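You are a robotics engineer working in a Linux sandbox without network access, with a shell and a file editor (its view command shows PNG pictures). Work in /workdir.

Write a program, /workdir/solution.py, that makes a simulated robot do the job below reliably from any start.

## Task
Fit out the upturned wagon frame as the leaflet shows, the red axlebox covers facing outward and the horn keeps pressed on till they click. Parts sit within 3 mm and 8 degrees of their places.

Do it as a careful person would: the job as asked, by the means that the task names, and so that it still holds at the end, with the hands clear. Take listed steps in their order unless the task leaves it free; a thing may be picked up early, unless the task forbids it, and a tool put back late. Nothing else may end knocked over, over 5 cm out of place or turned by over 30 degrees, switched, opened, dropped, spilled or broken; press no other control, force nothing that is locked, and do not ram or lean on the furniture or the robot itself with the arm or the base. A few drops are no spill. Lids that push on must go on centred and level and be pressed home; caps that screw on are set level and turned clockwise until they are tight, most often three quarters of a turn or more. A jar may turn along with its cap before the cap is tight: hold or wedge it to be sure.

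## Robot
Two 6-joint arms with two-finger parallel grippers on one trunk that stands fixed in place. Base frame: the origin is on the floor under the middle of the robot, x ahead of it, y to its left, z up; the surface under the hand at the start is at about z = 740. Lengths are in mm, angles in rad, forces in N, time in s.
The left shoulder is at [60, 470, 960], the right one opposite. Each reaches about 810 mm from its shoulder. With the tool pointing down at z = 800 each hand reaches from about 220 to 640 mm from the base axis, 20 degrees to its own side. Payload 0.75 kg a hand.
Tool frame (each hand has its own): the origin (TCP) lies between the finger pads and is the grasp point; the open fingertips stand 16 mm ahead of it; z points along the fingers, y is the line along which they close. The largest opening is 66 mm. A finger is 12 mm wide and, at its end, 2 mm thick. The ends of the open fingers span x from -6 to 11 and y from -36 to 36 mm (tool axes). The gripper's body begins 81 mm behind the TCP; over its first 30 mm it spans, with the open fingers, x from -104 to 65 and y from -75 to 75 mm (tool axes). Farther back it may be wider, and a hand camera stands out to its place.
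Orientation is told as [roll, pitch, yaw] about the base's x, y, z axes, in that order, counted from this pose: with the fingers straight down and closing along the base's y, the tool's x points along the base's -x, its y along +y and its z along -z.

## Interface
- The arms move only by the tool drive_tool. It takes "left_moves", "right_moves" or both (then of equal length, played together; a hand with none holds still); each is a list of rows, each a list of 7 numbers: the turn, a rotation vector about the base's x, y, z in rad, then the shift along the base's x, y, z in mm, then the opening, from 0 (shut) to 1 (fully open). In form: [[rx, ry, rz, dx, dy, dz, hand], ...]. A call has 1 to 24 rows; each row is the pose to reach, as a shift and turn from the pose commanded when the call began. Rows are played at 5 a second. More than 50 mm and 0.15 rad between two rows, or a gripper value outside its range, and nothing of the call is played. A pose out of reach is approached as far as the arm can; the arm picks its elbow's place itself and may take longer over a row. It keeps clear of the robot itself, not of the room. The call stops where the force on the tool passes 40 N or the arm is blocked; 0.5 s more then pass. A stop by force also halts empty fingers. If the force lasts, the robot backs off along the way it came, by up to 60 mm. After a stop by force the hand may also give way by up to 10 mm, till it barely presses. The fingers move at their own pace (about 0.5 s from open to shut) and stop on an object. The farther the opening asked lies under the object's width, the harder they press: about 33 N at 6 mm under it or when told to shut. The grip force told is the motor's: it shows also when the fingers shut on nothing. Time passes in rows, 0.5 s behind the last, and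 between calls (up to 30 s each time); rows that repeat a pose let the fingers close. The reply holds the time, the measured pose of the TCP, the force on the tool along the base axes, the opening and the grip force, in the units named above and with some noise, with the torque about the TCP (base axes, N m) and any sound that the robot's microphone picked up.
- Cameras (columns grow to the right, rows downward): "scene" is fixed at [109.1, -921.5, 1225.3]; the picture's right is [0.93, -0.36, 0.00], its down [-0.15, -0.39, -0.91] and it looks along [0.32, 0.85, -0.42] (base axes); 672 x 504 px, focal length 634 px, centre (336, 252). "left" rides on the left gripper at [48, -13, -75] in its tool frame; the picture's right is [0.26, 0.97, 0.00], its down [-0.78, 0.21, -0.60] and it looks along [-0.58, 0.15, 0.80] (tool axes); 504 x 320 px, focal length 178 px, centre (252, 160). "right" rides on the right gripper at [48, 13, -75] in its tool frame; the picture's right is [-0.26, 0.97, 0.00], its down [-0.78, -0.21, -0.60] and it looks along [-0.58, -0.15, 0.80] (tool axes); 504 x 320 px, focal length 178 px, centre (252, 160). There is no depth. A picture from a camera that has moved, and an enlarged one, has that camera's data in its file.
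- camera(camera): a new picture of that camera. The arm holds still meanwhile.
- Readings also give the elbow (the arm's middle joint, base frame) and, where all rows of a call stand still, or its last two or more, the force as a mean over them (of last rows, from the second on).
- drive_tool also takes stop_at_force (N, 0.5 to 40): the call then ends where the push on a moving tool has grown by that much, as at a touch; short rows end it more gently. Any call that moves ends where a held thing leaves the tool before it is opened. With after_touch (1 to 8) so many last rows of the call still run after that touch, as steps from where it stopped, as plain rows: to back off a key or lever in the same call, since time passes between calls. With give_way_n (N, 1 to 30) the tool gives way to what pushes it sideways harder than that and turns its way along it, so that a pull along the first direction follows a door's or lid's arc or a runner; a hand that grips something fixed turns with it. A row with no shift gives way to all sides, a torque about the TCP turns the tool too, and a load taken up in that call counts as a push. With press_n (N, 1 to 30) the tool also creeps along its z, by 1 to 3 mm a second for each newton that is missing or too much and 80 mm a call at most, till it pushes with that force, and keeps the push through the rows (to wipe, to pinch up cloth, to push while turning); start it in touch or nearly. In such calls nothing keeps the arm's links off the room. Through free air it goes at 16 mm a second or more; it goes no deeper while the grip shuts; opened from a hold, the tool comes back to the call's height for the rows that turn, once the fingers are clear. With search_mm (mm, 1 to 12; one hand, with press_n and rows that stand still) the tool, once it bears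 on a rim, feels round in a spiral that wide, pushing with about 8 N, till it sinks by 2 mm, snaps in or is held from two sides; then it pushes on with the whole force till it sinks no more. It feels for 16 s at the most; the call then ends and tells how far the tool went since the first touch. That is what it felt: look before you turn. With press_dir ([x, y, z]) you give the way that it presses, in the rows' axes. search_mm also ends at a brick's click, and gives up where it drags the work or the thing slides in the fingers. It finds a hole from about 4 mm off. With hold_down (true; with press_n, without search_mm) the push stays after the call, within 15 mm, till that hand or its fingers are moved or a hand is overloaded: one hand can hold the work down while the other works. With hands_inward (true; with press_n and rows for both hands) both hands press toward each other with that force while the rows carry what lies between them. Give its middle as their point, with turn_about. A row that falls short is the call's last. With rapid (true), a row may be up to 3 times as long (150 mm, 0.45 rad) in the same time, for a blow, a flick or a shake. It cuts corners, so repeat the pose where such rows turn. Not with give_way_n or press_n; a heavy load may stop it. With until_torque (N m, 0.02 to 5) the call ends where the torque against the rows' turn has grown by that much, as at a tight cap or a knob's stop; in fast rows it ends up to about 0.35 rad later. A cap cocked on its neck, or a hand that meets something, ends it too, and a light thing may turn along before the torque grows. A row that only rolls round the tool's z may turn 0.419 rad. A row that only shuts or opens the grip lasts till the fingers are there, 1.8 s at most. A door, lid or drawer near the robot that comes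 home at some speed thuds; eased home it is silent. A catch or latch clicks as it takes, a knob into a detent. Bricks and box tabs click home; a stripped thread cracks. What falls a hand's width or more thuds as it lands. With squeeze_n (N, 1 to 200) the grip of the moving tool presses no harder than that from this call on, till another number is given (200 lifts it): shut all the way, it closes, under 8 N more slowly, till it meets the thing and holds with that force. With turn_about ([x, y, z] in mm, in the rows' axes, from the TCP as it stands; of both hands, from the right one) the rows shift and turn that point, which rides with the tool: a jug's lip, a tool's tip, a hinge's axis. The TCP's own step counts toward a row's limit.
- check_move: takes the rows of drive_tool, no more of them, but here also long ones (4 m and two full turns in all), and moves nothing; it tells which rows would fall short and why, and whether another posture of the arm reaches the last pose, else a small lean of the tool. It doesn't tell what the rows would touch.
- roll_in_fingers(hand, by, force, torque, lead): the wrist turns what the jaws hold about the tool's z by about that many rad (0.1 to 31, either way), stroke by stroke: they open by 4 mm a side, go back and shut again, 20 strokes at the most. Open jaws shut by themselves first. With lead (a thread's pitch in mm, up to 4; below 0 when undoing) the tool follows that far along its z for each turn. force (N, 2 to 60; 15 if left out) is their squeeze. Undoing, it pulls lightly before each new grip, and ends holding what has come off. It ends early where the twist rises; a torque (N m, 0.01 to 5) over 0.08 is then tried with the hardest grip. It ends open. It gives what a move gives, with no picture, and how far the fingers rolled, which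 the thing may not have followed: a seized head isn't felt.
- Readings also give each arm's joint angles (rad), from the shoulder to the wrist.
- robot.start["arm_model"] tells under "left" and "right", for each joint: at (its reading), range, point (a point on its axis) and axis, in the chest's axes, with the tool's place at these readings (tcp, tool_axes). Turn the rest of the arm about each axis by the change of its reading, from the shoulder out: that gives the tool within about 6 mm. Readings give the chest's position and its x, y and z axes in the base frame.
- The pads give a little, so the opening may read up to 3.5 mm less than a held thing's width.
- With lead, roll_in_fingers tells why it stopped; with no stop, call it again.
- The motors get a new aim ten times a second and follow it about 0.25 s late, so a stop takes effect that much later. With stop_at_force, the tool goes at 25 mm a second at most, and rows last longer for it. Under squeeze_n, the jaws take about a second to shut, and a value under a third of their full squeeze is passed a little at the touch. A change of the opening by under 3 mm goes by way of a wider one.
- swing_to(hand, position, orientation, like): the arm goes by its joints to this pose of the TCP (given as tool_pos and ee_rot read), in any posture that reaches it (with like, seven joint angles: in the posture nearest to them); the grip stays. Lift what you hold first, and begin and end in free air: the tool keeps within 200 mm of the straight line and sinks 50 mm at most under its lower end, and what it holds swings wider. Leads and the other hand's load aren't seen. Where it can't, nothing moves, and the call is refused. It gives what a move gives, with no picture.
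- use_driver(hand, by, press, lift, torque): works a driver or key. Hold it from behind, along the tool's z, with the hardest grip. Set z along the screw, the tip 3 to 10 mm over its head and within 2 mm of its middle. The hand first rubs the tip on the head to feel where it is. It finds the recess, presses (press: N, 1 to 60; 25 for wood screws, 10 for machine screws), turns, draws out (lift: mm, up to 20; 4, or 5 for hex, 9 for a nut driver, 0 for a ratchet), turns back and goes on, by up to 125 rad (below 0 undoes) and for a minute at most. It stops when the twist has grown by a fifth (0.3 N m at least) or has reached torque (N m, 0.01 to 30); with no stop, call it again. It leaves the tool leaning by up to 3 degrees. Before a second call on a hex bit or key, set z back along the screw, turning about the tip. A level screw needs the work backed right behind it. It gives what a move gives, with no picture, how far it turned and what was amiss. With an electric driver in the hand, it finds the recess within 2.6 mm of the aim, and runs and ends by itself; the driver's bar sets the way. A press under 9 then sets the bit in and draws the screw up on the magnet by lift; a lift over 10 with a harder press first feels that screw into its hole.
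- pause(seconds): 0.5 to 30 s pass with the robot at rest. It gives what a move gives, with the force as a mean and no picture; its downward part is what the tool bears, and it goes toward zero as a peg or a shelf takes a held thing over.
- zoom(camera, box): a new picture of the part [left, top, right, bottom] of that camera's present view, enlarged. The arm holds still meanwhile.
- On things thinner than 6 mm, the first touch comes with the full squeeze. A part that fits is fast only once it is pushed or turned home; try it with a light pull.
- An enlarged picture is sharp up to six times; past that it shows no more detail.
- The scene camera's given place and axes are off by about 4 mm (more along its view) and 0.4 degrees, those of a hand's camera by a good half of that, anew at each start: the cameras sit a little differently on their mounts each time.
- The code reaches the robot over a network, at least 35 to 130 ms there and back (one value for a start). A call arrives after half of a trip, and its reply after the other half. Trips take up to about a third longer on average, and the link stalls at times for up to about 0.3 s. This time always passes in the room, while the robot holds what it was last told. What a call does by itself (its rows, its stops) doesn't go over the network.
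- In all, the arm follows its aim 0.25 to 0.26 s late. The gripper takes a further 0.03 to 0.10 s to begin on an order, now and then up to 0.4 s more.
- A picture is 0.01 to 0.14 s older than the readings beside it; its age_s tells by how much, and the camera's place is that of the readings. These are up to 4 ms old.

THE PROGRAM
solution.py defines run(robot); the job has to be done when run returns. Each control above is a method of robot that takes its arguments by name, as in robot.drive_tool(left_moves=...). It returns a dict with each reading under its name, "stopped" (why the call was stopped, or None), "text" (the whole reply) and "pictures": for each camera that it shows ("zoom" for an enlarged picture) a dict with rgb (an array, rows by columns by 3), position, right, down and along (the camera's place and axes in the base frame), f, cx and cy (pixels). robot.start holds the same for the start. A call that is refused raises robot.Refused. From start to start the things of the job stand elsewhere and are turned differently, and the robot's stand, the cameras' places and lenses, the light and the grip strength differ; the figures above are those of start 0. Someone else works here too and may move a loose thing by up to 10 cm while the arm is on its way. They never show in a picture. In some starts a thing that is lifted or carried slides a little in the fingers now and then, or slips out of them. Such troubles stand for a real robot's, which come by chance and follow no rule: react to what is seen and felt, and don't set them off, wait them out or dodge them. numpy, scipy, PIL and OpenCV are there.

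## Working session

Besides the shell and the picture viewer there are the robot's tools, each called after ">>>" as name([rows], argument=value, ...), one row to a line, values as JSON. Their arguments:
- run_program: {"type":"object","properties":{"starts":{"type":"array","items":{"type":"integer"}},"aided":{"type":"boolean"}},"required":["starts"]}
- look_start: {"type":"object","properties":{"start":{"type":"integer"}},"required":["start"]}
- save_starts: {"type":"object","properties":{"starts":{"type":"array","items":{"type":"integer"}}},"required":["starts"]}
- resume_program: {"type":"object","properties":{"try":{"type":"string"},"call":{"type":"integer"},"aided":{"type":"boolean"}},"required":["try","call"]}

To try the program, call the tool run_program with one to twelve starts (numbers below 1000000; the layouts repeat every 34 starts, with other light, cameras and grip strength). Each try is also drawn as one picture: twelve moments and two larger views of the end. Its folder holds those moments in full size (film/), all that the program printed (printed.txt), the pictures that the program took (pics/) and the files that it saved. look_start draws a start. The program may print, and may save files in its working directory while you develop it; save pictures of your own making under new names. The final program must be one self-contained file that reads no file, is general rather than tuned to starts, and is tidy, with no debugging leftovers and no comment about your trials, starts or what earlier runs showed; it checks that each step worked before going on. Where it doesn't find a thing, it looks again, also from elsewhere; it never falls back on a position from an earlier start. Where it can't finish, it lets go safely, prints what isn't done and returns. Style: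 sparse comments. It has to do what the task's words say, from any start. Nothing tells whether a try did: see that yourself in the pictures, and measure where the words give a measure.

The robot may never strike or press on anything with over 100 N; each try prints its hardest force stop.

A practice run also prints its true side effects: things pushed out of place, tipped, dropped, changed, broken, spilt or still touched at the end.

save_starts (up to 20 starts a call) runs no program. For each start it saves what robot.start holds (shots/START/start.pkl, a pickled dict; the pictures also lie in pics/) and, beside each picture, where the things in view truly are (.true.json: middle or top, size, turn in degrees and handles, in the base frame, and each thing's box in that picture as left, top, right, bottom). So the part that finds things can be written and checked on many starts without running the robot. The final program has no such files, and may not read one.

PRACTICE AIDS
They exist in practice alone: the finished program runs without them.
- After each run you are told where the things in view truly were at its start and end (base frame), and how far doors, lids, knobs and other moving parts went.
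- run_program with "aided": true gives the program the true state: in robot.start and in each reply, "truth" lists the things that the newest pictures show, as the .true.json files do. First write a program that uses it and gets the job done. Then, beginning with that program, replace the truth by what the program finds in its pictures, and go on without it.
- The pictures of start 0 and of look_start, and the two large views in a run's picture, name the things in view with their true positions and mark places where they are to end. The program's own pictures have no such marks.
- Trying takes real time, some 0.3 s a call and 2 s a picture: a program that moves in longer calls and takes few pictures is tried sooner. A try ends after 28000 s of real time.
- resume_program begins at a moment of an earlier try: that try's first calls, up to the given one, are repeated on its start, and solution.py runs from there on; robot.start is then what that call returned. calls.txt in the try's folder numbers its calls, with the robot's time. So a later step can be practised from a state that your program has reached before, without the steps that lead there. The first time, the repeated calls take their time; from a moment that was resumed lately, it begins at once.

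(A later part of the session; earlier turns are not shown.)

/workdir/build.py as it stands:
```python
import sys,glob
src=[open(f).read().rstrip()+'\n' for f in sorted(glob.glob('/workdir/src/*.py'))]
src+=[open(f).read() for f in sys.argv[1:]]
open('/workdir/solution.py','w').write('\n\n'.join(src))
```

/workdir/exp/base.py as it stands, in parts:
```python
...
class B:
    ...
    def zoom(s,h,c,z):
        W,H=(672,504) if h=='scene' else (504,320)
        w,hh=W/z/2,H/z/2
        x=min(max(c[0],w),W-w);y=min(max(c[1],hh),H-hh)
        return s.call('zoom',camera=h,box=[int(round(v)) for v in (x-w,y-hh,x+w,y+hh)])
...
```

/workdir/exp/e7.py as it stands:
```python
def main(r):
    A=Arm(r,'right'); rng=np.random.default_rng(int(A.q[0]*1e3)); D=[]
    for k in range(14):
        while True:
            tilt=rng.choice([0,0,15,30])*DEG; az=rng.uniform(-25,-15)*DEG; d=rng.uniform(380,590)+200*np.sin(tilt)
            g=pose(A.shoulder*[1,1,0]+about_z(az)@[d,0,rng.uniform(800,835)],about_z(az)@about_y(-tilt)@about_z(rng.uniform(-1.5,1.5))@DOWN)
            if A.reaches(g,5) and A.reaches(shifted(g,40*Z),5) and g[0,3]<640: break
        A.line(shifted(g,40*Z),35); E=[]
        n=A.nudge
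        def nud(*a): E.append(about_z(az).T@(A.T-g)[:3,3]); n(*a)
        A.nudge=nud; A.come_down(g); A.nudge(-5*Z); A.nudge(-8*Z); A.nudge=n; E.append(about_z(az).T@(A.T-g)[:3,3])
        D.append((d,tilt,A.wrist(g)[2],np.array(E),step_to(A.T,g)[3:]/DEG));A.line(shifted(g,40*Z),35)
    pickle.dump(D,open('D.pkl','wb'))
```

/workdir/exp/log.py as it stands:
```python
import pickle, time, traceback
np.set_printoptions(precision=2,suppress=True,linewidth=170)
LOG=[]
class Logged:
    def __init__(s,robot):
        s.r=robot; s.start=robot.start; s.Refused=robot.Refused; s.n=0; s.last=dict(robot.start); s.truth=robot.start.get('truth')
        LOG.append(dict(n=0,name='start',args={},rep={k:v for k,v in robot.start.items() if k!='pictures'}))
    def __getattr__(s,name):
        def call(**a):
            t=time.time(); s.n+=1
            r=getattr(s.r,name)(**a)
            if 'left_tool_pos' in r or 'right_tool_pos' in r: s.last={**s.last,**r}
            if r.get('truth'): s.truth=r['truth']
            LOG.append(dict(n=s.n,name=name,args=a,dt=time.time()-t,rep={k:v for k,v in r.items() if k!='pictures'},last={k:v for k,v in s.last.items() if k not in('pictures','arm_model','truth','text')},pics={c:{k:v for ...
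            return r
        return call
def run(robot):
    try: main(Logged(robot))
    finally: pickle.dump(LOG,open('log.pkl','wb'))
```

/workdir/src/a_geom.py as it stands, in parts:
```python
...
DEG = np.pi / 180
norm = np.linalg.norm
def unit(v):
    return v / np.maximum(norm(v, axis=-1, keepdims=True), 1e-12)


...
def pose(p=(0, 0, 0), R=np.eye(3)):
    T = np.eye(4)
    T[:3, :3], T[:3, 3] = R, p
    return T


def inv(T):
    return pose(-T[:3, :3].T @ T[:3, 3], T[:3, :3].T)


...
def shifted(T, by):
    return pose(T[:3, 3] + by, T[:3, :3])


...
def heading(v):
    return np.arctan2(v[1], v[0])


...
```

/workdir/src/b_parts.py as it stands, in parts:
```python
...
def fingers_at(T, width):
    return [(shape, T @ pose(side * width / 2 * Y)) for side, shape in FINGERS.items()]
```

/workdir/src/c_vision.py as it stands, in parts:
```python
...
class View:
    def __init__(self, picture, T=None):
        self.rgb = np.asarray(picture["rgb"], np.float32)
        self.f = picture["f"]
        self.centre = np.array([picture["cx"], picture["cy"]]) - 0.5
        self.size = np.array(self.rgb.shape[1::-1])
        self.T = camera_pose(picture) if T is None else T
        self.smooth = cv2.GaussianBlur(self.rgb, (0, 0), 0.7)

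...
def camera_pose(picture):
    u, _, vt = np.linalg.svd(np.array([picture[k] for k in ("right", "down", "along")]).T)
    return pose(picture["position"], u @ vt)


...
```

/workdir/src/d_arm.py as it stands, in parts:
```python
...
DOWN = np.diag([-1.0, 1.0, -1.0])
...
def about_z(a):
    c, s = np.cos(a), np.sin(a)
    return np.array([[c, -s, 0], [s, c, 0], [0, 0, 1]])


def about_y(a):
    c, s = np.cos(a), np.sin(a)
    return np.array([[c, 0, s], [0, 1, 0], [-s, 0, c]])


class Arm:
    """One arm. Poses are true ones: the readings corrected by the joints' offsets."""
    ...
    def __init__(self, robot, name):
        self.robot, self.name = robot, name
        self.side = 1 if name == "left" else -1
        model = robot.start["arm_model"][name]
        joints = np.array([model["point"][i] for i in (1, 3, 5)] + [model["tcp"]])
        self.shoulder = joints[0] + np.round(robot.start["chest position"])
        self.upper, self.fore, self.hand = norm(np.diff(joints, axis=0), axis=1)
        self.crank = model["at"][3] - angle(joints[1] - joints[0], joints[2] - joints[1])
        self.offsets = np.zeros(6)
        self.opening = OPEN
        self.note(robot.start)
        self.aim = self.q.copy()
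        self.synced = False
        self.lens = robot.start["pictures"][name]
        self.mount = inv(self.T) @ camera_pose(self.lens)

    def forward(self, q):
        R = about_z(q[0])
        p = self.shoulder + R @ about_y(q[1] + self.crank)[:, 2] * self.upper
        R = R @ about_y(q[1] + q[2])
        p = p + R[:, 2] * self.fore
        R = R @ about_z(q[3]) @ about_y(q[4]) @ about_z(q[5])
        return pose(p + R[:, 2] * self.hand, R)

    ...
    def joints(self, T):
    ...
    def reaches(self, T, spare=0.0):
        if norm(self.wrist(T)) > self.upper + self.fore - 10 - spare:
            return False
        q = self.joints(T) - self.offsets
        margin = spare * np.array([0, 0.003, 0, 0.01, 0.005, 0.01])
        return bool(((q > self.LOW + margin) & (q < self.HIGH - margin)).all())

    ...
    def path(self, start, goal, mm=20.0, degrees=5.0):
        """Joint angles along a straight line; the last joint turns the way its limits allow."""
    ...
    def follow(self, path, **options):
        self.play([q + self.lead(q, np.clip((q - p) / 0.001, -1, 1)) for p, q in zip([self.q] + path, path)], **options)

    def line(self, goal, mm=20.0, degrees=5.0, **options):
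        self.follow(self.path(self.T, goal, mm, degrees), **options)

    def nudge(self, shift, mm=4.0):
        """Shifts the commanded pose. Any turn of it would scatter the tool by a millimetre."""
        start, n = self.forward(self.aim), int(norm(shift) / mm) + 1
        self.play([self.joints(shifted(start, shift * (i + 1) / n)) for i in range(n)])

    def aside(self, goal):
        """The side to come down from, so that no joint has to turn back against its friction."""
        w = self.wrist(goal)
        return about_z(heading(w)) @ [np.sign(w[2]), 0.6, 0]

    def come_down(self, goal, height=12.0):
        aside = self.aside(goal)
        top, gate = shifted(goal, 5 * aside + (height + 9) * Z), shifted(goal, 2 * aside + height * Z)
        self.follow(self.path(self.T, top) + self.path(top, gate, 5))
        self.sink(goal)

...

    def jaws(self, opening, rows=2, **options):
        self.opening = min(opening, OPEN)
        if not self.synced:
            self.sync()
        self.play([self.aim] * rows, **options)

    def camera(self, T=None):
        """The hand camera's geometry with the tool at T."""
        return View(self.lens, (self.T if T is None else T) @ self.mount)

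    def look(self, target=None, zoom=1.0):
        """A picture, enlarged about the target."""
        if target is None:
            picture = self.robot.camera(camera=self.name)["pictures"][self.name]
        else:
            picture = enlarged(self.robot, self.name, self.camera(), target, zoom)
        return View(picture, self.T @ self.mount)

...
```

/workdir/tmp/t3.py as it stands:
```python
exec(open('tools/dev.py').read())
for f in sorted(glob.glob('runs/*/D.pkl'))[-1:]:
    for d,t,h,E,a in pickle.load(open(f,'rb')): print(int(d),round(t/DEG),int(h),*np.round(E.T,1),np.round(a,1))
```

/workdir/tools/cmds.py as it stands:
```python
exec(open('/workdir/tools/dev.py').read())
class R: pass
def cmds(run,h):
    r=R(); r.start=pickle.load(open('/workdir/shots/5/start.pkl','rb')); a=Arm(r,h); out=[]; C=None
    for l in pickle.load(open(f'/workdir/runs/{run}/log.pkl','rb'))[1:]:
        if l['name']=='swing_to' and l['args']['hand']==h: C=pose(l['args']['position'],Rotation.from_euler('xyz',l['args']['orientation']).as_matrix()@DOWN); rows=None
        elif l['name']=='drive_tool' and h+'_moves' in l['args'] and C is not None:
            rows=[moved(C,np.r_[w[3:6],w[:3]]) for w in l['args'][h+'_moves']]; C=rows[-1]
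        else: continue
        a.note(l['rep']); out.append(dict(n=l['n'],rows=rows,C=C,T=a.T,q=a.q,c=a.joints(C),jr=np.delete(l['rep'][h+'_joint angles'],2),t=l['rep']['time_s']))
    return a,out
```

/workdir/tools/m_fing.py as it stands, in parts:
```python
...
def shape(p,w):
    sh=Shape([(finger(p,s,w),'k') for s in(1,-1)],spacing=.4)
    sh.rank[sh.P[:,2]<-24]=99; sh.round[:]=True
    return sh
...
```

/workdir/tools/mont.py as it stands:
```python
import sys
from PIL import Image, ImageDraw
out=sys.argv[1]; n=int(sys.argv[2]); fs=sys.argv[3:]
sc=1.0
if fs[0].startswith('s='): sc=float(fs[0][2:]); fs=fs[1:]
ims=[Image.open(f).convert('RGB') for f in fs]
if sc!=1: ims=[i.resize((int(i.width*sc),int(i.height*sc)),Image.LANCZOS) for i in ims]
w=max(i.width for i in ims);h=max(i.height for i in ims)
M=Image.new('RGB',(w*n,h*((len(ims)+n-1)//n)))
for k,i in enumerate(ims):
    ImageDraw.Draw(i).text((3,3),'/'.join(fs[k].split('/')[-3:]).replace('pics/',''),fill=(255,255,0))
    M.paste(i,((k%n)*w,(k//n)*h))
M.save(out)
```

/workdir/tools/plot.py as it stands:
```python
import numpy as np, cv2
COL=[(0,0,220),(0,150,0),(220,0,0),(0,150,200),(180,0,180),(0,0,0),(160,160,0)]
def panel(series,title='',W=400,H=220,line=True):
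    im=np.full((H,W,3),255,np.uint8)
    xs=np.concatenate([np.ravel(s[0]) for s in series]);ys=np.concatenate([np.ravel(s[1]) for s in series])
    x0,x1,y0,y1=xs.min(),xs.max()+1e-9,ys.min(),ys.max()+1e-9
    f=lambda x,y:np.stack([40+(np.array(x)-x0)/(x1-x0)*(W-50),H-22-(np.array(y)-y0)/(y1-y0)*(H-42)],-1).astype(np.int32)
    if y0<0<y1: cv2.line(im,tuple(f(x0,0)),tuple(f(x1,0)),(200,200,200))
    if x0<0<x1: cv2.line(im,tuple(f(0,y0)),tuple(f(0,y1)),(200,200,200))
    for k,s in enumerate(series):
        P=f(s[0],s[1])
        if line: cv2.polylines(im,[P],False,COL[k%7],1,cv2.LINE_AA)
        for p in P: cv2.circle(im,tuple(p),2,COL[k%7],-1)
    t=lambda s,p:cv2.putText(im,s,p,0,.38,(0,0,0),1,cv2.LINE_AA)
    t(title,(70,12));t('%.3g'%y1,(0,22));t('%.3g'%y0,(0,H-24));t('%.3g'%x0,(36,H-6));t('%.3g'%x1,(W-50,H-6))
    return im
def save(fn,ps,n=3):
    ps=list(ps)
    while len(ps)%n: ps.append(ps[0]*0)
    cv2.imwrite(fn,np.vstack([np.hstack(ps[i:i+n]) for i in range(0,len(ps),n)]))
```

```bash
cd /workdir && python tmp/t3.py
```

```text
569 30 33 [ 1.5  0.1 -1.  -1.   0.  -0.1] [ 1.4 -0.2  0.2 -0.1 -0.   0.1] [ 11.6   7.8   3.2  -1.5  -5.2 -13.5] [-0.4 -0.3  0.1]
518 0 70 [ 2.  -0.9 -1.  -1.5 -1.3  0.1  1.9] [ 0.7  0.5  0.5  0.1 -0.1 -0.2 -0.2] [ 14.    8.3   6.3   2.2  -0.4  -3.9 -11.1] [-0.1  0.1  0. ]
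560 30 24 [ 0.6  0.1 -0.1  0.4 -0.3 -0.2] [ 3.2  0.  -0.2 -0.2 -0.1 -1.6] [ 11.    6.1   3.2   0.2  -4.7 -13.3] [ 0.  -0.4  0.1]
490 0 68 [ 0.2 -0.1 -0.5  0.4  0.4 -0.6] [ 1.9 -0.1 -0.4 -0.4 -0.5 -0.4] [ 10.2   7.7   2.8   1.   -3.9 -12.9] [ 0.  -0.3  0. ]
456 0 60 [ 1.6  0.5 -0.6 -0.4 -0.5 -0.4] [ 1.1  0.9 -0.6 -0.6 -0.7 -0.5] [ 11.2   6.7   3.3   0.2  -5.8 -13.4] [-0.2 -0.3  0. ]
538 15 43 [ 1.5 -0.5 -0.8 -1.9 -1.2  0. ] [ 0.8  0.9 -0.1 -0.4 -0.3 -0.3] [ 11.    6.8   2.3  -0.9  -5.9 -13.4] [-0.2 -0.5  0. ]
472 0 42 [-0.1 -1.2 -1.1 -1.7 -0.2  1.1] [ 2.8 -0.  -0.7 -0.6 -0.7 -0.6] [ 11.3   6.1   2.5  -1.7  -4.5 -12.5] [-0.2 -0.6  0.1]
410 0 63 [ 0.2 -0.6 -0.4 -0.   0.1  0.8] [ 2.   0.3 -0.1 -0.2 -0.5 -0.4] [ 10.    7.6   3.3   0.4  -5.2 -12.6] [-0.1 -0.1  0. ]
574 0 43 [ 3.5 -1.2 -1.1 -0.1  1.4  3.3] [ 1.4  0.8 -0.8 -1.1 -0.9 -0.8] [12.3  5.3  4.7  2.2  2.2  2.3] [ 0.4  1.2 -0.1]
587 15 47 [ 1.2  0.4  0.4  0.7 -0.3 -0.2] [-0.3 -0.9 -0.5  0.2  0.6  0.7] [ 12.3   9.4   6.   -0.2  -5.6 -14.3] [-0.2 -0.1  0.3]
404 0 44 [ 1.5  0.5 -1.3 -1.  -1.3 -0.2] [ 1.4  0.5  0.5  0.5 -0.7 -0.9] [ 10.9   7.8   3.6   0.5  -5.8 -13.6] [-0.2 -0.1  0.2]
475 0 57 [ 0.6  0.6 -0.9 -1.9 -0.7  0. ] [ 2.1  1.8  0.1 -0.8 -0.7 -0.9] [ 10.8   7.    3.   -0.9  -5.7 -12.6] [-0.2 -0.1  0.1]
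430 0 61 [ 1.9 -0.3  0.3 -0.8 -1.1 -1.4] [ 1.  -0.1 -0.  -0.1 -0.3 -0.3] [ 10.8   7.5   4.4  -0.1  -6.4 -13.9] [-0.1 -0.4  0.1]
409 0 61 [ 1.2  0.2  0.6 -0.7 -1.1 -1.5] [ 0.8  0.6  0.4 -0.2 -0.7 -0.7] [ 10.2   7.2   3.9  -0.   -5.5 -13.5] [-0.3 -0.2 -0. ]
```

```bash
cd /workdir && cat > tmp/t4.py <<'E'
exec(open('tools/dev.py').read())
from plot import *
ps=[]
DD=[pickle.load(open(f'runs/{run}/D.pkl','rb'))[0] for run in('006_start1','006_start6')]
for h in('left','right'):
    lag=[np.array([d['ds'][-1]-d[h] for d in D[-50:]])*1e3 for D in DD]; c=np.array([d['ds'][0] for d in DD[0][-50:]])*1e3
    for k in range(6): ps.append(panel([(c[:,k],l[:,k]) for l in lag],f'{h} q{k}',320,230,line=False))
save('tmp/p.png',ps,6)
E
python tmp/t4.py
```

```text
(no output)
```

View /workdir/tmp/p.png

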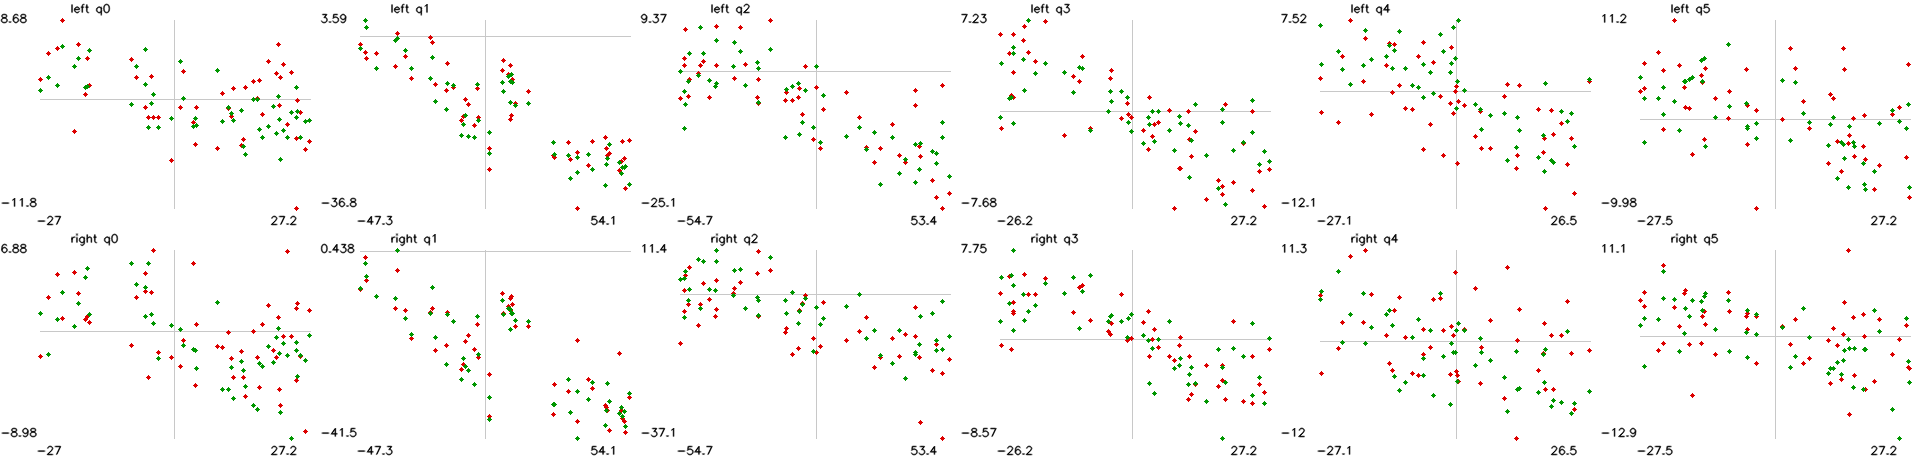

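View /workdir/runs/015_start10/film.png

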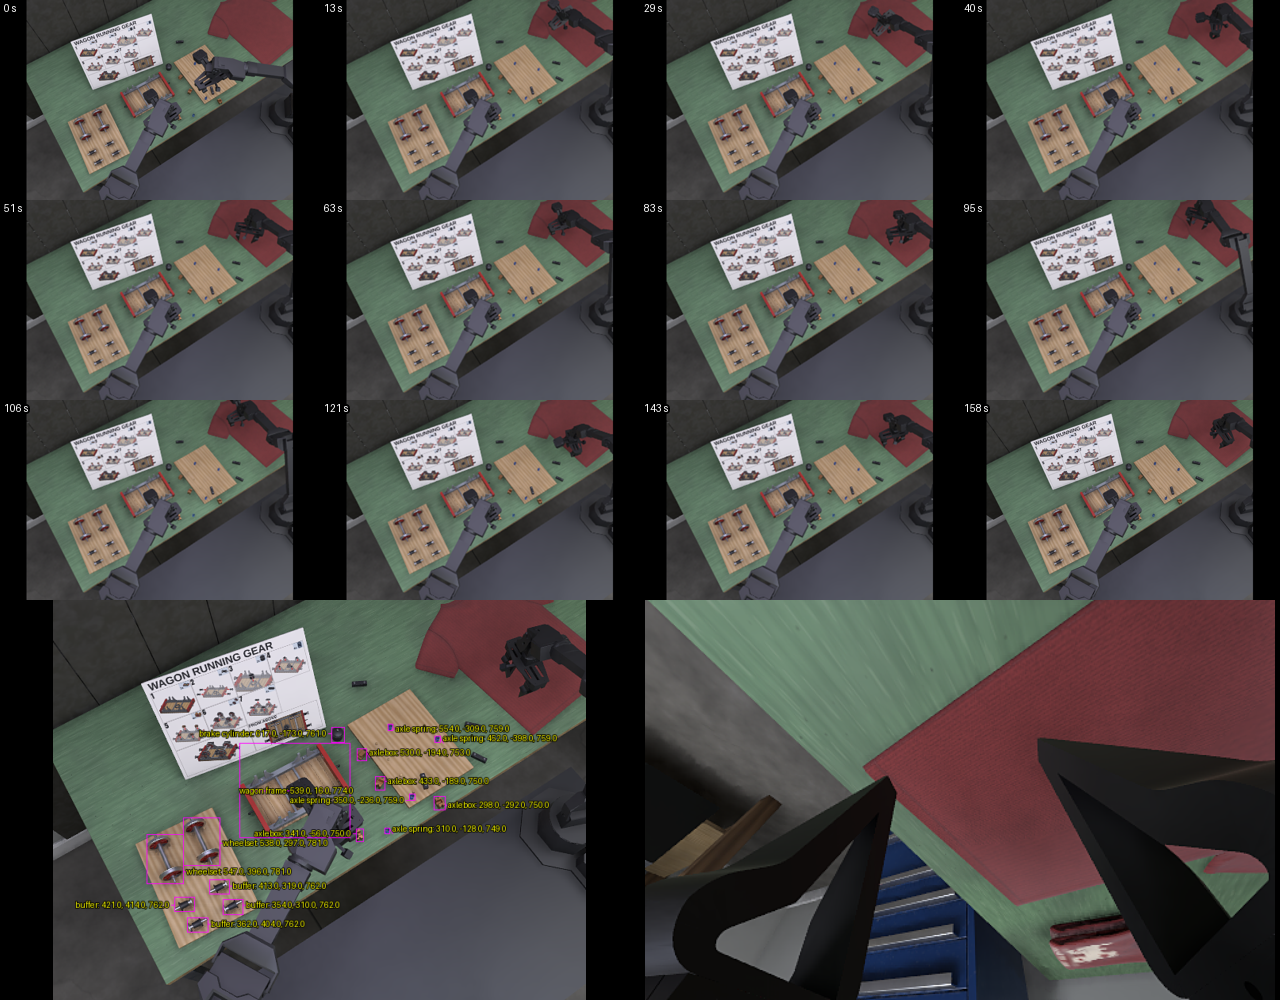

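```bash
cd /workdir && cat > tmp/t2.py <<'E'
exec(open('tools/cmds.py').read())
a,O=cmds('015_start10','right');L=pickle.load(open('runs/015_start10/log.pkl','rb'))
np.set_printoptions(precision=1)
for p,o in zip(O,O[1:]):
    if 67<=o['n']<=75 or 11<=o['n']<=17 or 45<=o['n']<=58:
        Rz=about_z(o['q'][0]);print(o['n'],np.round(o['q'][1],2),'dC',(o['C']-p['C'])[:3,3]@Rz,'dT',(o['T']-p['T'])[:3,3]@Rz,'dq',(o['q']-p['q'])[[1,2,4]]*1e3,'lag',(o['c']-o['q'])[[1,2,4]]*1e3,L[o['n']]['rep']['right_ft_force'][2],[k for k in L[o['n']]['rep'] if 'reach' in k])
E
python tmp/t2.py
```

```text
11 0.7 dC [ -1.1   1.8 -29.8] dT [  1.6   2.1 -25.5] dq [ 36.9  22.3 -60.2] lag [-7.   0.2 -3.4] 3.6 []
12 0.71 dC [-1.4 -0.5 -3.5] dT [-2.9 -0.2 -5.7] dq [  1.4  17.8 -13.9] lag [-8.7 -4.5 -2.3] 2.3 []
13 0.71 dC [ 0.6 -0.3 -2.8] dT [-0.1  0.1 -2. ] dq [ 1.8  3.9 -6.5] lag [-4.6 -9.4 -0.6] 3.4 []
14 0.72 dC [ 0.7 -0.4 -3.1] dT [-0.5 -0.5 -4.1] dq [ 7.9  0.  -2.6] lag [ -5.8 -10.7  -3.4] 2.9 []
15 0.72 dC [ 1.  -0.  -2.2] dT [ 0.2 -0.2 -2.6] dq [ 5.3 -0.5 -3.4] lag [ -4.4 -14.8  -2.1] 2.0 []
16 0.73 dC [-0. -0. -5.] dT [ 1.4 -0.1 -3.5] dq [  6.5   0.4 -11.9] lag [ -3.8 -10.5  -2. ] 3.2 []
17 0.74 dC [ 0.  0. -8.] dT [ 1.8 -0.  -7.2] dq [ 14.   -0.3 -18.2] lag [-6.1 -3.5 -2.4] 3.0 []
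45 0.65 dC [-1.1 -0.5 -3.7] dT [-2.   0.2 -4.2] dq [  1.3  13.8 -15.1] lag [-4.8 -3.4 -1.5] 4.6 []
46 0.66 dC [ 0.4 -0.6 -3.4] dT [-0.3 -1.  -4.5] dq [ 8.4  0.9 -6.3] lag [-6.2 -4.3 -2.3] 3.2 []
47 0.66 dC [ 0.6  0.1 -2.3] dT [-1.1 -0.3 -3.2] dq [ 5.  2. -2.] lag [-5.4 -8.3 -4.1] 2.6 []
48 0.67 dC [ 0.  0. -5.] dT [ 0.7  0.1 -5. ] dq [11.1 -1.6 -9.5] lag [-7.6 -4.1 -6. ] 3.3 []
49 0.69 dC [ 0.  0. -8.] dT [ 1.2  0.  -7.5] dq [ 16.   -0.6 -18.4] lag [-9.1  0.1 -5.8] 3.7 []
50 0.59 dC [ 5.6  0.9 73.2] dT [ 1.  -0.  53.6] dq [-93.8 -27.6 109.3] lag [-37.6 -14.1   5.2] -6.9 []
51 0.55 dC [-69.2 -44.  -16.9] dT [-66.5 -41.2 -10.4] dq [-41.   86.5 221.8] lag [-34.3  -7.7  10. ] -4.5 []
52 0.61 dC [ -0.    1.7 -42.4] dT [  1.7   2.6 -26.3] dq [ 52.5   5.7 -53.4] lag [-3.3 -2.2 -6.6] 3.5 []
53 0.61 dC [ 0.1 -2.  -3.8] dT [-1.1 -2.9 -5.2] dq [ 9.3  3.2 -7.3] lag [-5.7 -3.5 -8.2] 3.1 []
54 0.62 dC [ 0.8  0.  -3.1] dT [ 0.  -0.6 -3.6] dq [ 8.9 -2.4 -2.5] lag [ -6.8  -3.7 -10.9] 3.8 []
55 0.63 dC [ 0.8  0.5 -2.5] dT [-0.6  0.1 -4.2] dq [ 7.9  1.9 -6.8] lag [-7.8 -8.5 -8.1] 3.1 []
56 0.64 dC [ 0.  0. -5.] dT [ 1.6 -0.2 -2.8] dq [  6.8  -1.8 -10. ] lag [-5.4 -4.2 -9.7] 2.5 []
57 0.66 dC [ 0.  0. -8.] dT [ 1.2  0.1 -8. ] dq [ 16.9  -0.2 -19.8] lag [-7.3 -0.6 -8.4] 3.4 []
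58 0.55 dC [ 4.1  1.8 69.6] dT [-0.2  1.5 51.5] dq [-100.3  -15.1  100.4] lag [-36.2 -16.2   9.4] -5.3 []
67 0.95 dC [162.6  38.7 -28.1] dT [164.9  39.5 -21.6] dq [  603.7 -1011.4   409.5] lag [ -9.5 -14.4   5.6] 0.5 []
68 0.99 dC [  3.6  -1.  -13.1] dT [  2.8   0.1 -26.4] dq [ 43.7   4.1 -47.7] lag [-47.7  15.3  -9. ] -2.1 []
69 0.98 dC [-2.4 -1.  -4.1] dT [-4.6 -0.6 -7. ] dq [ -9.6  42.8 -26.2] lag [-47.6   4.8  -5.6] -4.3 []
70 0.98 dC [ 0.8 -0.6 -2.7] dT [ 0.1 -1.6 -0.6] dq [-1.8  5.7 -6.7] lag [-38.5  -5.9  -1.2] -2.6 []
71 0.98 dC [ 0.8  0.6 -4.7] dT [ 0.9 -0.3 -2.5] dq [ -0.8  10.1 -17.8] lag [-28.5 -17.9   9.3] -2.0 []
72 0.98 dC [-0.  0. -5.] dT [1.5 0.2 0. ] dq [ 0.4 -0.8 -6.7] lag [-23.3 -11.    4.3] -1.7 []
73 0.98 dC [ 0.  0. -8.] dT [2.  0.1 0.1] dq [ 0.6 -1.4 -8.4] lag [-14.3  -1.1  -5.4] 2.2 []
74 0.94 dC [ 0.7  1.8 57.8] dT [-1.2  0.3 38.8] dq [-36.3 -61.2 109.5] lag [-40.7 -13.6   9.5] -5.6 []
75 0.76 dC [ 9.6 -4.6  5.4] dT [10.2 -2.9  8.5] dq [-182.6  341.2 -405. ] lag [-41.6   0.9  -6.1] -2.3 []
```

```bash
cd /workdir && python - <<'E'
s=open('src/d_arm.py').read()
a=s.index('    def aside('); b=s.index('    def jaws(')
s=s[:a]+'''    def come_down(self, goal, height=14.0):
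        """Descends on the goal from one side, so that no joint turns back against its friction."""
        wrist = self.wrist(goal)
        axes, side = about_z(heading(wrist))[:, :2], np.array([np.sign(wrist[2] + 15), 1])
        gate = self.joints(shifted(goal, axes @ (side * [2.6, 1.6]) + height * Z))
        run_up = gate + np.array([0.008, -0.016, -0.016 * side[0], 0, 0.016 + 0.012 * side[0], 0])
        self.follow(self.path(self.T, self.forward(run_up)) + list(np.linspace(run_up, gate, 5)[1:] - self.offsets))
        steps = int(height / 4) + 1
        for left in range(steps, 0, -1):
            miss = (goal - self.T)[:3, 3]
            across = side * np.clip(0.6 * side * (miss @ axes) + 0.25, -1.2, 0)
            self.nudge(axes @ across + min(miss[2] / left, 0) * Z)
        return norm((goal - self.T)[:2, 3])

'''+s[b:]
open('src/d_arm.py','w').write(s)
E
python build.py exp/log.py exp/e7.py
```

```text
(no output)
```

>>> run_program(starts=[10], aided=true)

```text
start 10: the program ran to its end; ended at 173 s after 128 calls; force stops 0; side effects: none; picture: runs/016_start10/film.png
truly, at the start (base frame, mm): wagon frame middle [539.0, 16.0, 774.0], turned -92.0 degrees; axle spring middle [310.0, -128.0, 749.0], turned 45.0 degrees; axlebox middle [530.0, -194.0, 753.0], turned -150.0 degrees; buffer middle [362.0, 404.0, 762.0], turned -5.0 degrees; axle spring middle [554.0, -309.0, 759.0], turned 102.0 degrees; axlebox middle [341.0, -56.0, 750.0], turned 166.0 degrees; buffer middle [354.0, 310.0, 762.0], turned -5.0 degrees; axle spring middle [452.0, -398.0, 759.0], turned -1.0 degrees; axlebox middle [433.0, -189.0, 750.0], turned 119.0 degrees; buffer middle [421.0, 414.0, 762.0], turned 175.0 degrees; axle spring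 middle [350.0, -236.0, 759.0], turned 66.0 degrees; axlebox middle [298.0, -292.0, 750.0], turned -9.0 degrees; buffer middle [413.0, 319.0, 762.0], turned 175.0 degrees; wheelset middle [547.0, 396.0, 781.0], turned -95.0 degrees; wheelset middle [538.0, 297.0, 781.0], turned -95.0 degrees; brake cylinder middle [617.0, -173.0, 761.0], turned 93.0 degrees
truly, at the end (base frame, mm): wagon frame middle [539.0, 16.0, 774.0], turned -92.0 degrees; axle spring middle [310.0, -128.0, 749.0], turned 45.0 degrees; axlebox middle [530.0, -194.0, 753.0], turned -150.0 degrees; buffer middle [362.0, 404.0, 762.0], turned -5.0 degrees; axle spring middle [554.0, -309.0, 759.0], turned 102.0 degrees; axlebox middle [341.0, -56.0, 750.0], turned 166.0 degrees; buffer middle [354.0, 310.0, 762.0], turned -5.0 degrees; axle spring middle [452.0, -398.0, 759.0], turned -1.0 degrees; axlebox middle [433.0, -189.0, 750.0], turned 119.0 degrees; buffer middle [421.0, 414.0, 762.0], turned 175.0 degrees; axle spring middle [350.0, -236.0, 759.0], turned 66.0 degrees; axlebox middle [298.0, -292.0, 750.0], turned -9.0 degrees; buffer middle [413.0, 319.0, 762.0], turned 175.0 degrees; wheelset middle [547.0, 396.0, 781.0], turned -95.0 degrees; wheelset middle [538.0, 297.0, 781.0], turned -95.0 degrees; brake cylinder middle [617.0, -173.0, 761.0], turned 93.0 degrees
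```

```bash
cd /workdir && python tmp/t3.py; python tools/mont.py tmp/m.png 4 $(for n in 0 1 4 5 7 8 9 12; do echo shots/$n/pics/000_left.png shots/$n/pics/000_right.png; done)
```

```text
569 30 33 [ 1.5  0.6  0.6  0.7  0.6 -0.1  0.3] [ 1.2 -0.2  0.   0.3  0.2  0.5  0.1] [ 13.1  10.1   6.4   3.2  -0.2  -5.7 -14. ] [-0.  -0.4 -0.1]
518 0 70 [ 1.2  0.9  0.5 -0.2 -0.1  0.1  0.7] [ 1.7  1.   0.9 -0.  -0.2 -0.1  0. ] [ 12.3   9.4   6.3   3.4   0.1  -4.7 -13.1] [-0.  -0.2  0. ]
560 30 24 [ 1.2  1.2  0.5 -0.3  0.3  0.2  0.3] [ 2.9  1.5  0.5  0.6 -0.9 -1.1 -1.3] [ 13.3   9.8   5.5   2.9  -0.1  -6.1 -14.5] [ 0.1 -0.5 -0.1]
490 0 68 [ 1.1  0.2  0.2 -0.3 -0.4 -0.9  0.2] [ 1.4  1.4  0.5 -0.1 -0.2 -0.1 -0. ] [ 12.9   9.8   6.7   3.6  -0.5  -7.3 -14.5] [-0.  -0.3 -0.1]
456 0 60 [1.3 0.2 0.3 0.1 0.2 1.1 0.6] [ 1.   1.2  0.9  0.7  0.9  0.5 -0.4] [ 13.6   9.6   6.7   3.2  -0.3  -5.3 -13.4] [-0.1 -0.1  0.1]
538 15 43 [ 1.   0.1 -0.6  0.6  0.3  0.3  0.1] [1.5 0.5 0.7 0.7 0.5 0.4 0.5] [ 13.3   9.1   4.1   4.2   0.9  -4.2 -12.4] [ 0.  -0.3  0. ]
472 0 42 [0.4 0.1 0.6 0.7 0.9 0.8 0.5] [ 2.3  1.1  0.2  0.3  0.3  0.1 -0.8] [ 13.1   8.9   6.5   2.8   0.6  -4.  -13.7] [-0.1 -0.1  0.4]
410 0 63 [ 1.7  1.8  0.1  0.4 -0.3 -1.2 -0.7] [ 3.   0.8  0.9  1.   0.1  0.1 -0.2] [ 12.7   9.7   6.5   3.4   0.3  -6.3 -13.6] [ 0.   0.  -0.1]
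574 0 43 [ 1.3  1.   0.2  0.2 -0.6  0.2 -0.8] [2.3 0.7 0.6 0.3 0.1 0.3 0.1] [  9.4   7.2   4.5   3.2  -0.5  -3.  -13.8] [-0.2 -0.6 -0.2]
587 15 47 [ 0.9  0.7  0.6  0.4  0.2 -0.4  0.6] [ 2.7  1.4  0.1  0.2 -0.6 -1.  -1. ] [ 10.1   8.7   6.4   4.3   0.   -7.9 -14. ] [-0.1 -0.4  0.3]
404 0 44 [ 1.6  0.8  0.3  0.1  0.5 -0.1  0.5] [ 2.2  1.   0.8  0.3  0.4  0.2 -0.1] [ 12.4   9.3   6.2   3.2   0.3  -4.9 -12.9] [ 0.  -0.2 -0.2]
475 0 57 [1.3 1.1 0.2 0.3 0.2 0.3 0.5] [ 2.6  0.7  0.7  0.5  0.5  0.4 -0.6] [ 12.    9.3   6.6   3.2   0.5  -4.6 -13.4] [ 0.  -0.2  0.2]
430 0 61 [ 1.   1.2  1.2  0.   0.4 -0.7  0.2] [ 1.9  1.   0.9  0.1 -0.  -0.1 -0.1] [ 12.3  10.1   6.6   2.8   0.6  -4.6 -12.5] [-0.1 -0.2  0.2]
409 0 61 [1.9 1.1 0.2 0.7 0.2 0.4 0.9] [1.3 0.5 0.5 0.6 0.6 0.4 0.3] [ 11.9   8.8   6.3   2.8   0.7  -4.9 -12.6] [ 0.  -0.   0.1]
```

View /workdir/tmp/m.png

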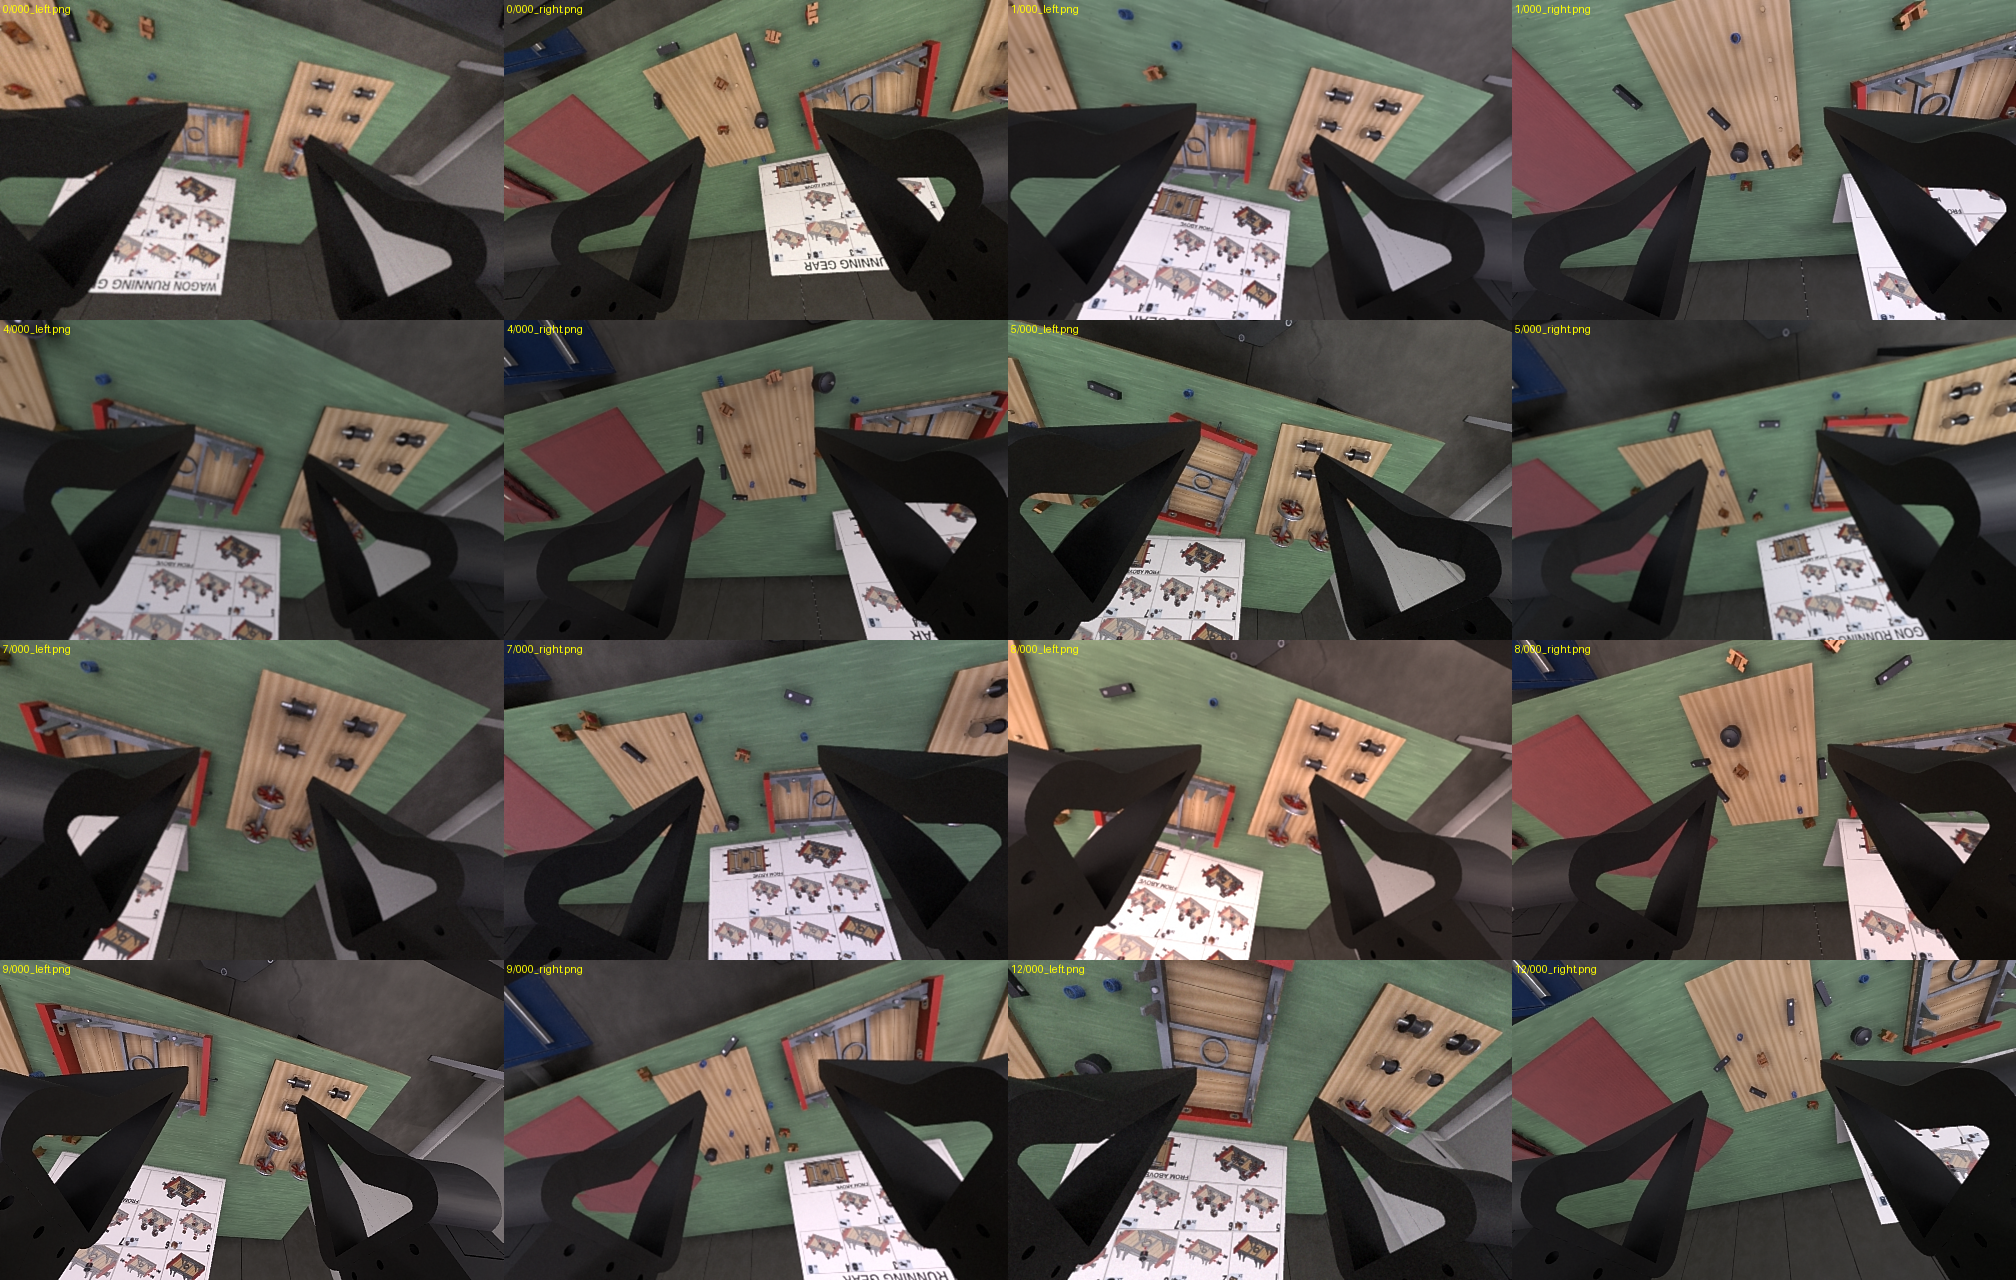

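```bash
cd /workdir && python - <<'E'
s=open('src/d_arm.py').read()
s=s.replace("        self.mount = inv(self.T) @ camera_pose(self.lens)\n","        self.mount = self.told_mount = inv(self.T) @ camera_pose(self.lens)\n")
a=s.index('    def look(')
s=s[:a]+'''    def look(self, pixel=None, zoom=1.0):
        """A picture, enlarged about the pixel if one is given."""
        if pixel is None:
            picture = self.robot.camera(camera=self.name)["pictures"][self.name]
        else:
            size = np.array(self.lens["rgb"].shape[1::-1])
            half = size / zoom / 2
            middle = np.clip(pixel, half, size - half)
            corners = np.round(np.r_[middle - half, middle + half]).astype(int)
            picture = self.robot.zoom(camera=self.name, box=corners.tolist())["pictures"]["zoom"]
        self.q = self.joints(camera_pose(picture) @ inv(self.told_mount))
        return View(picture, self.T @ self.mount, fingers_at(self.T, self.width))

    def facing(self, target, distance, turn=0.0, lean=0.0):
        """A pose from which the camera sees the target beside the fingertips."""
        bearing = about_z(heading(target - self.shoulder))
        for tilt in np.arange(lean, 65, 4) * DEG:
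            R = bearing @ about_y(-tilt) @ about_z(turn * DEG) @ DOWN
            T = pose(target - R @ (self.mount[:3, 3] + distance * unit(np.array([-0.25, 0.06 * self.side, 1]))), R)
            if self.reaches(T, 15):
                return T
        return None
'''
open('src/d_arm.py','w').write(s)
s=open('src/c_vision.py').read()
s=s.replace("def __init__(self, picture, T=None):","def __init__(self, picture, T=None, fingers=()):").replace("        self.smooth =","        self.fingers = fingers\n        self.smooth =")
open('src/c_vision.py','w').write(s)
E
cat > exp/e9.py <<'E'
def main(r):
    AA=[Arm(r,'left'),Arm(r,'right')]; D=[]
    tr=r.truth['things'] if isinstance(r.truth,dict) else r.truth
    c=np.array([t for t in tr if t['name']=='wagon frame'][0]['centre'])
    def shot(A,tag,*a):
        A.look(*a); D.append(dict(arm=A.name,tag=tag,q=A.q.copy(),width=A.width,n=r.n))
    park=lambda A:A.line(pose((290,540*A.side,1000),DOWN),40,7)
    park(AA[1])
    for A in AA:
        A.line(A.facing(np.array([490,0,750]),400,40*A.side,20),40,7); shot(A,'first')
        for d,turn,lean in ((300,0,0),(230,75,0),(300,130,0),(230,-70,0),(260,0,35)):
            A.line(A.facing(c,d,turn*A.side,lean),40,7); shot(A,'cal')
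            if turn in(0,75): shot(A,'fing',(252,150),2.5)
        for x,y in {'left':[(560,300),(380,330),(330,60)],'right':[(330,-60),(490,-200),(660,-230),(660,-440),(490,-450),(330,-380)]}[A.name]:
            p=np.array([x,y,745.]); A.line(A.facing(p,350,-heading(p-A.shoulder)/DEG,(x-330)/14),40,7)
            shot(A,'wide');shot(A,'half',(0,0),2);shot(A,'half',(504,0),2)
        park(A)
    pickle.dump(D,open('S.pkl','wb'))
E
python build.py exp/log.py exp/e9.py; cat > tmp/t1.py <<'E'
exec(open('tools/dev.py').read())
class R: pass
r=R(); r.start=pickle.load(open('shots/0/start.pkl','rb'))
for h in('left','right'):
  A=Arm(r,h)
  for c in([550,130,774],[410,-61,774],[550,-100,774]):
    print([ (None if T is None else T[:3,3].round().tolist()) for T in [A.facing(np.array(c),d,turn*A.side,lean) for d,turn,lean in ((300,0,0),(230,75,0),(300,130,0),(230,-70,0),(260,0,35))]])
  for x,y in {'left':[(560,300),(380,330),(330,60)],'right':[(330,-60),(490,-200),(660,-230),(660,-440),(490,-450),(330,-380)]}[A.name]:
    p=np.array([x,y,745.]); T=A.facing(p,350,-heading(p-A.shoulder)/DEG,(x-330)/14); print(T[:3,3],A.joints(T))
E
python tmp/t1.py
```

```text
[[503.0, 157.0, 984.0], [528.0, 137.0, 920.0], [520.0, 132.0, 989.0], [534.0, 149.0, 920.0], None]
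[[368.0, -7.0, 980.0], [381.0, -30.0, 916.0], [367.0, -23.0, 983.0], [391.0, -21.0, 915.0], [346.0, 32.0, 910.0]]
[[467.0, -10.0, 953.0], [493.0, -45.0, 899.0], [475.0, -36.0, 967.0], [502.0, -34.0, 897.0], [474.0, -16.0, 910.0]]
[454.36 315.9  989.03] [-0.38  0.06  1.77  0.02  1.03 -0.39]
[ 328.76  328.86 1006.41] [-0.49 -0.21  1.98  0.    1.31 -0.49]
[ 293.76   52.3  1008.8 ] [-1.06  0.43  1.14  0.    1.57 -1.06]
[[462.0, 28.0, 943.0], [489.0, 67.0, 892.0], [467.0, 54.0, 959.0], [500.0, 57.0, 891.0], [477.0, 44.0, 910.0]]
[[391.0, -77.0, 989.0], [403.0, -58.0, 921.0], [400.0, -48.0, 989.0], [414.0, -68.0, 921.0], None]
[[504.0, -129.0, 983.0], [520.0, -114.0, 917.0], [508.0, -112.0, 985.0], [528.0, -126.0, 917.0], [459.0, -167.0, 910.0]]
[ 293.4   -52.97 1007.96] [1.06 0.42 1.15 0.   1.57 1.06]
[ 409.73 -220.39  997.34] [ 0.63  0.12  1.64 -0.01  1.18  0.63]
[ 528.2  -261.05  973.47] [ 0.43  0.29  1.53 -0.02  0.91  0.44]
[ 521.39 -438.07  971.54] [ 0.07  0.13  1.76 -0.01  0.84  0.08]
[ 402.07 -445.36  995.56] [ 0.08 -0.15  1.98 -0.01  1.12  0.08]
[ 293.4  -372.97 1007.96] [ 0.39 -0.33  2.09  0.    1.39  0.39]
```

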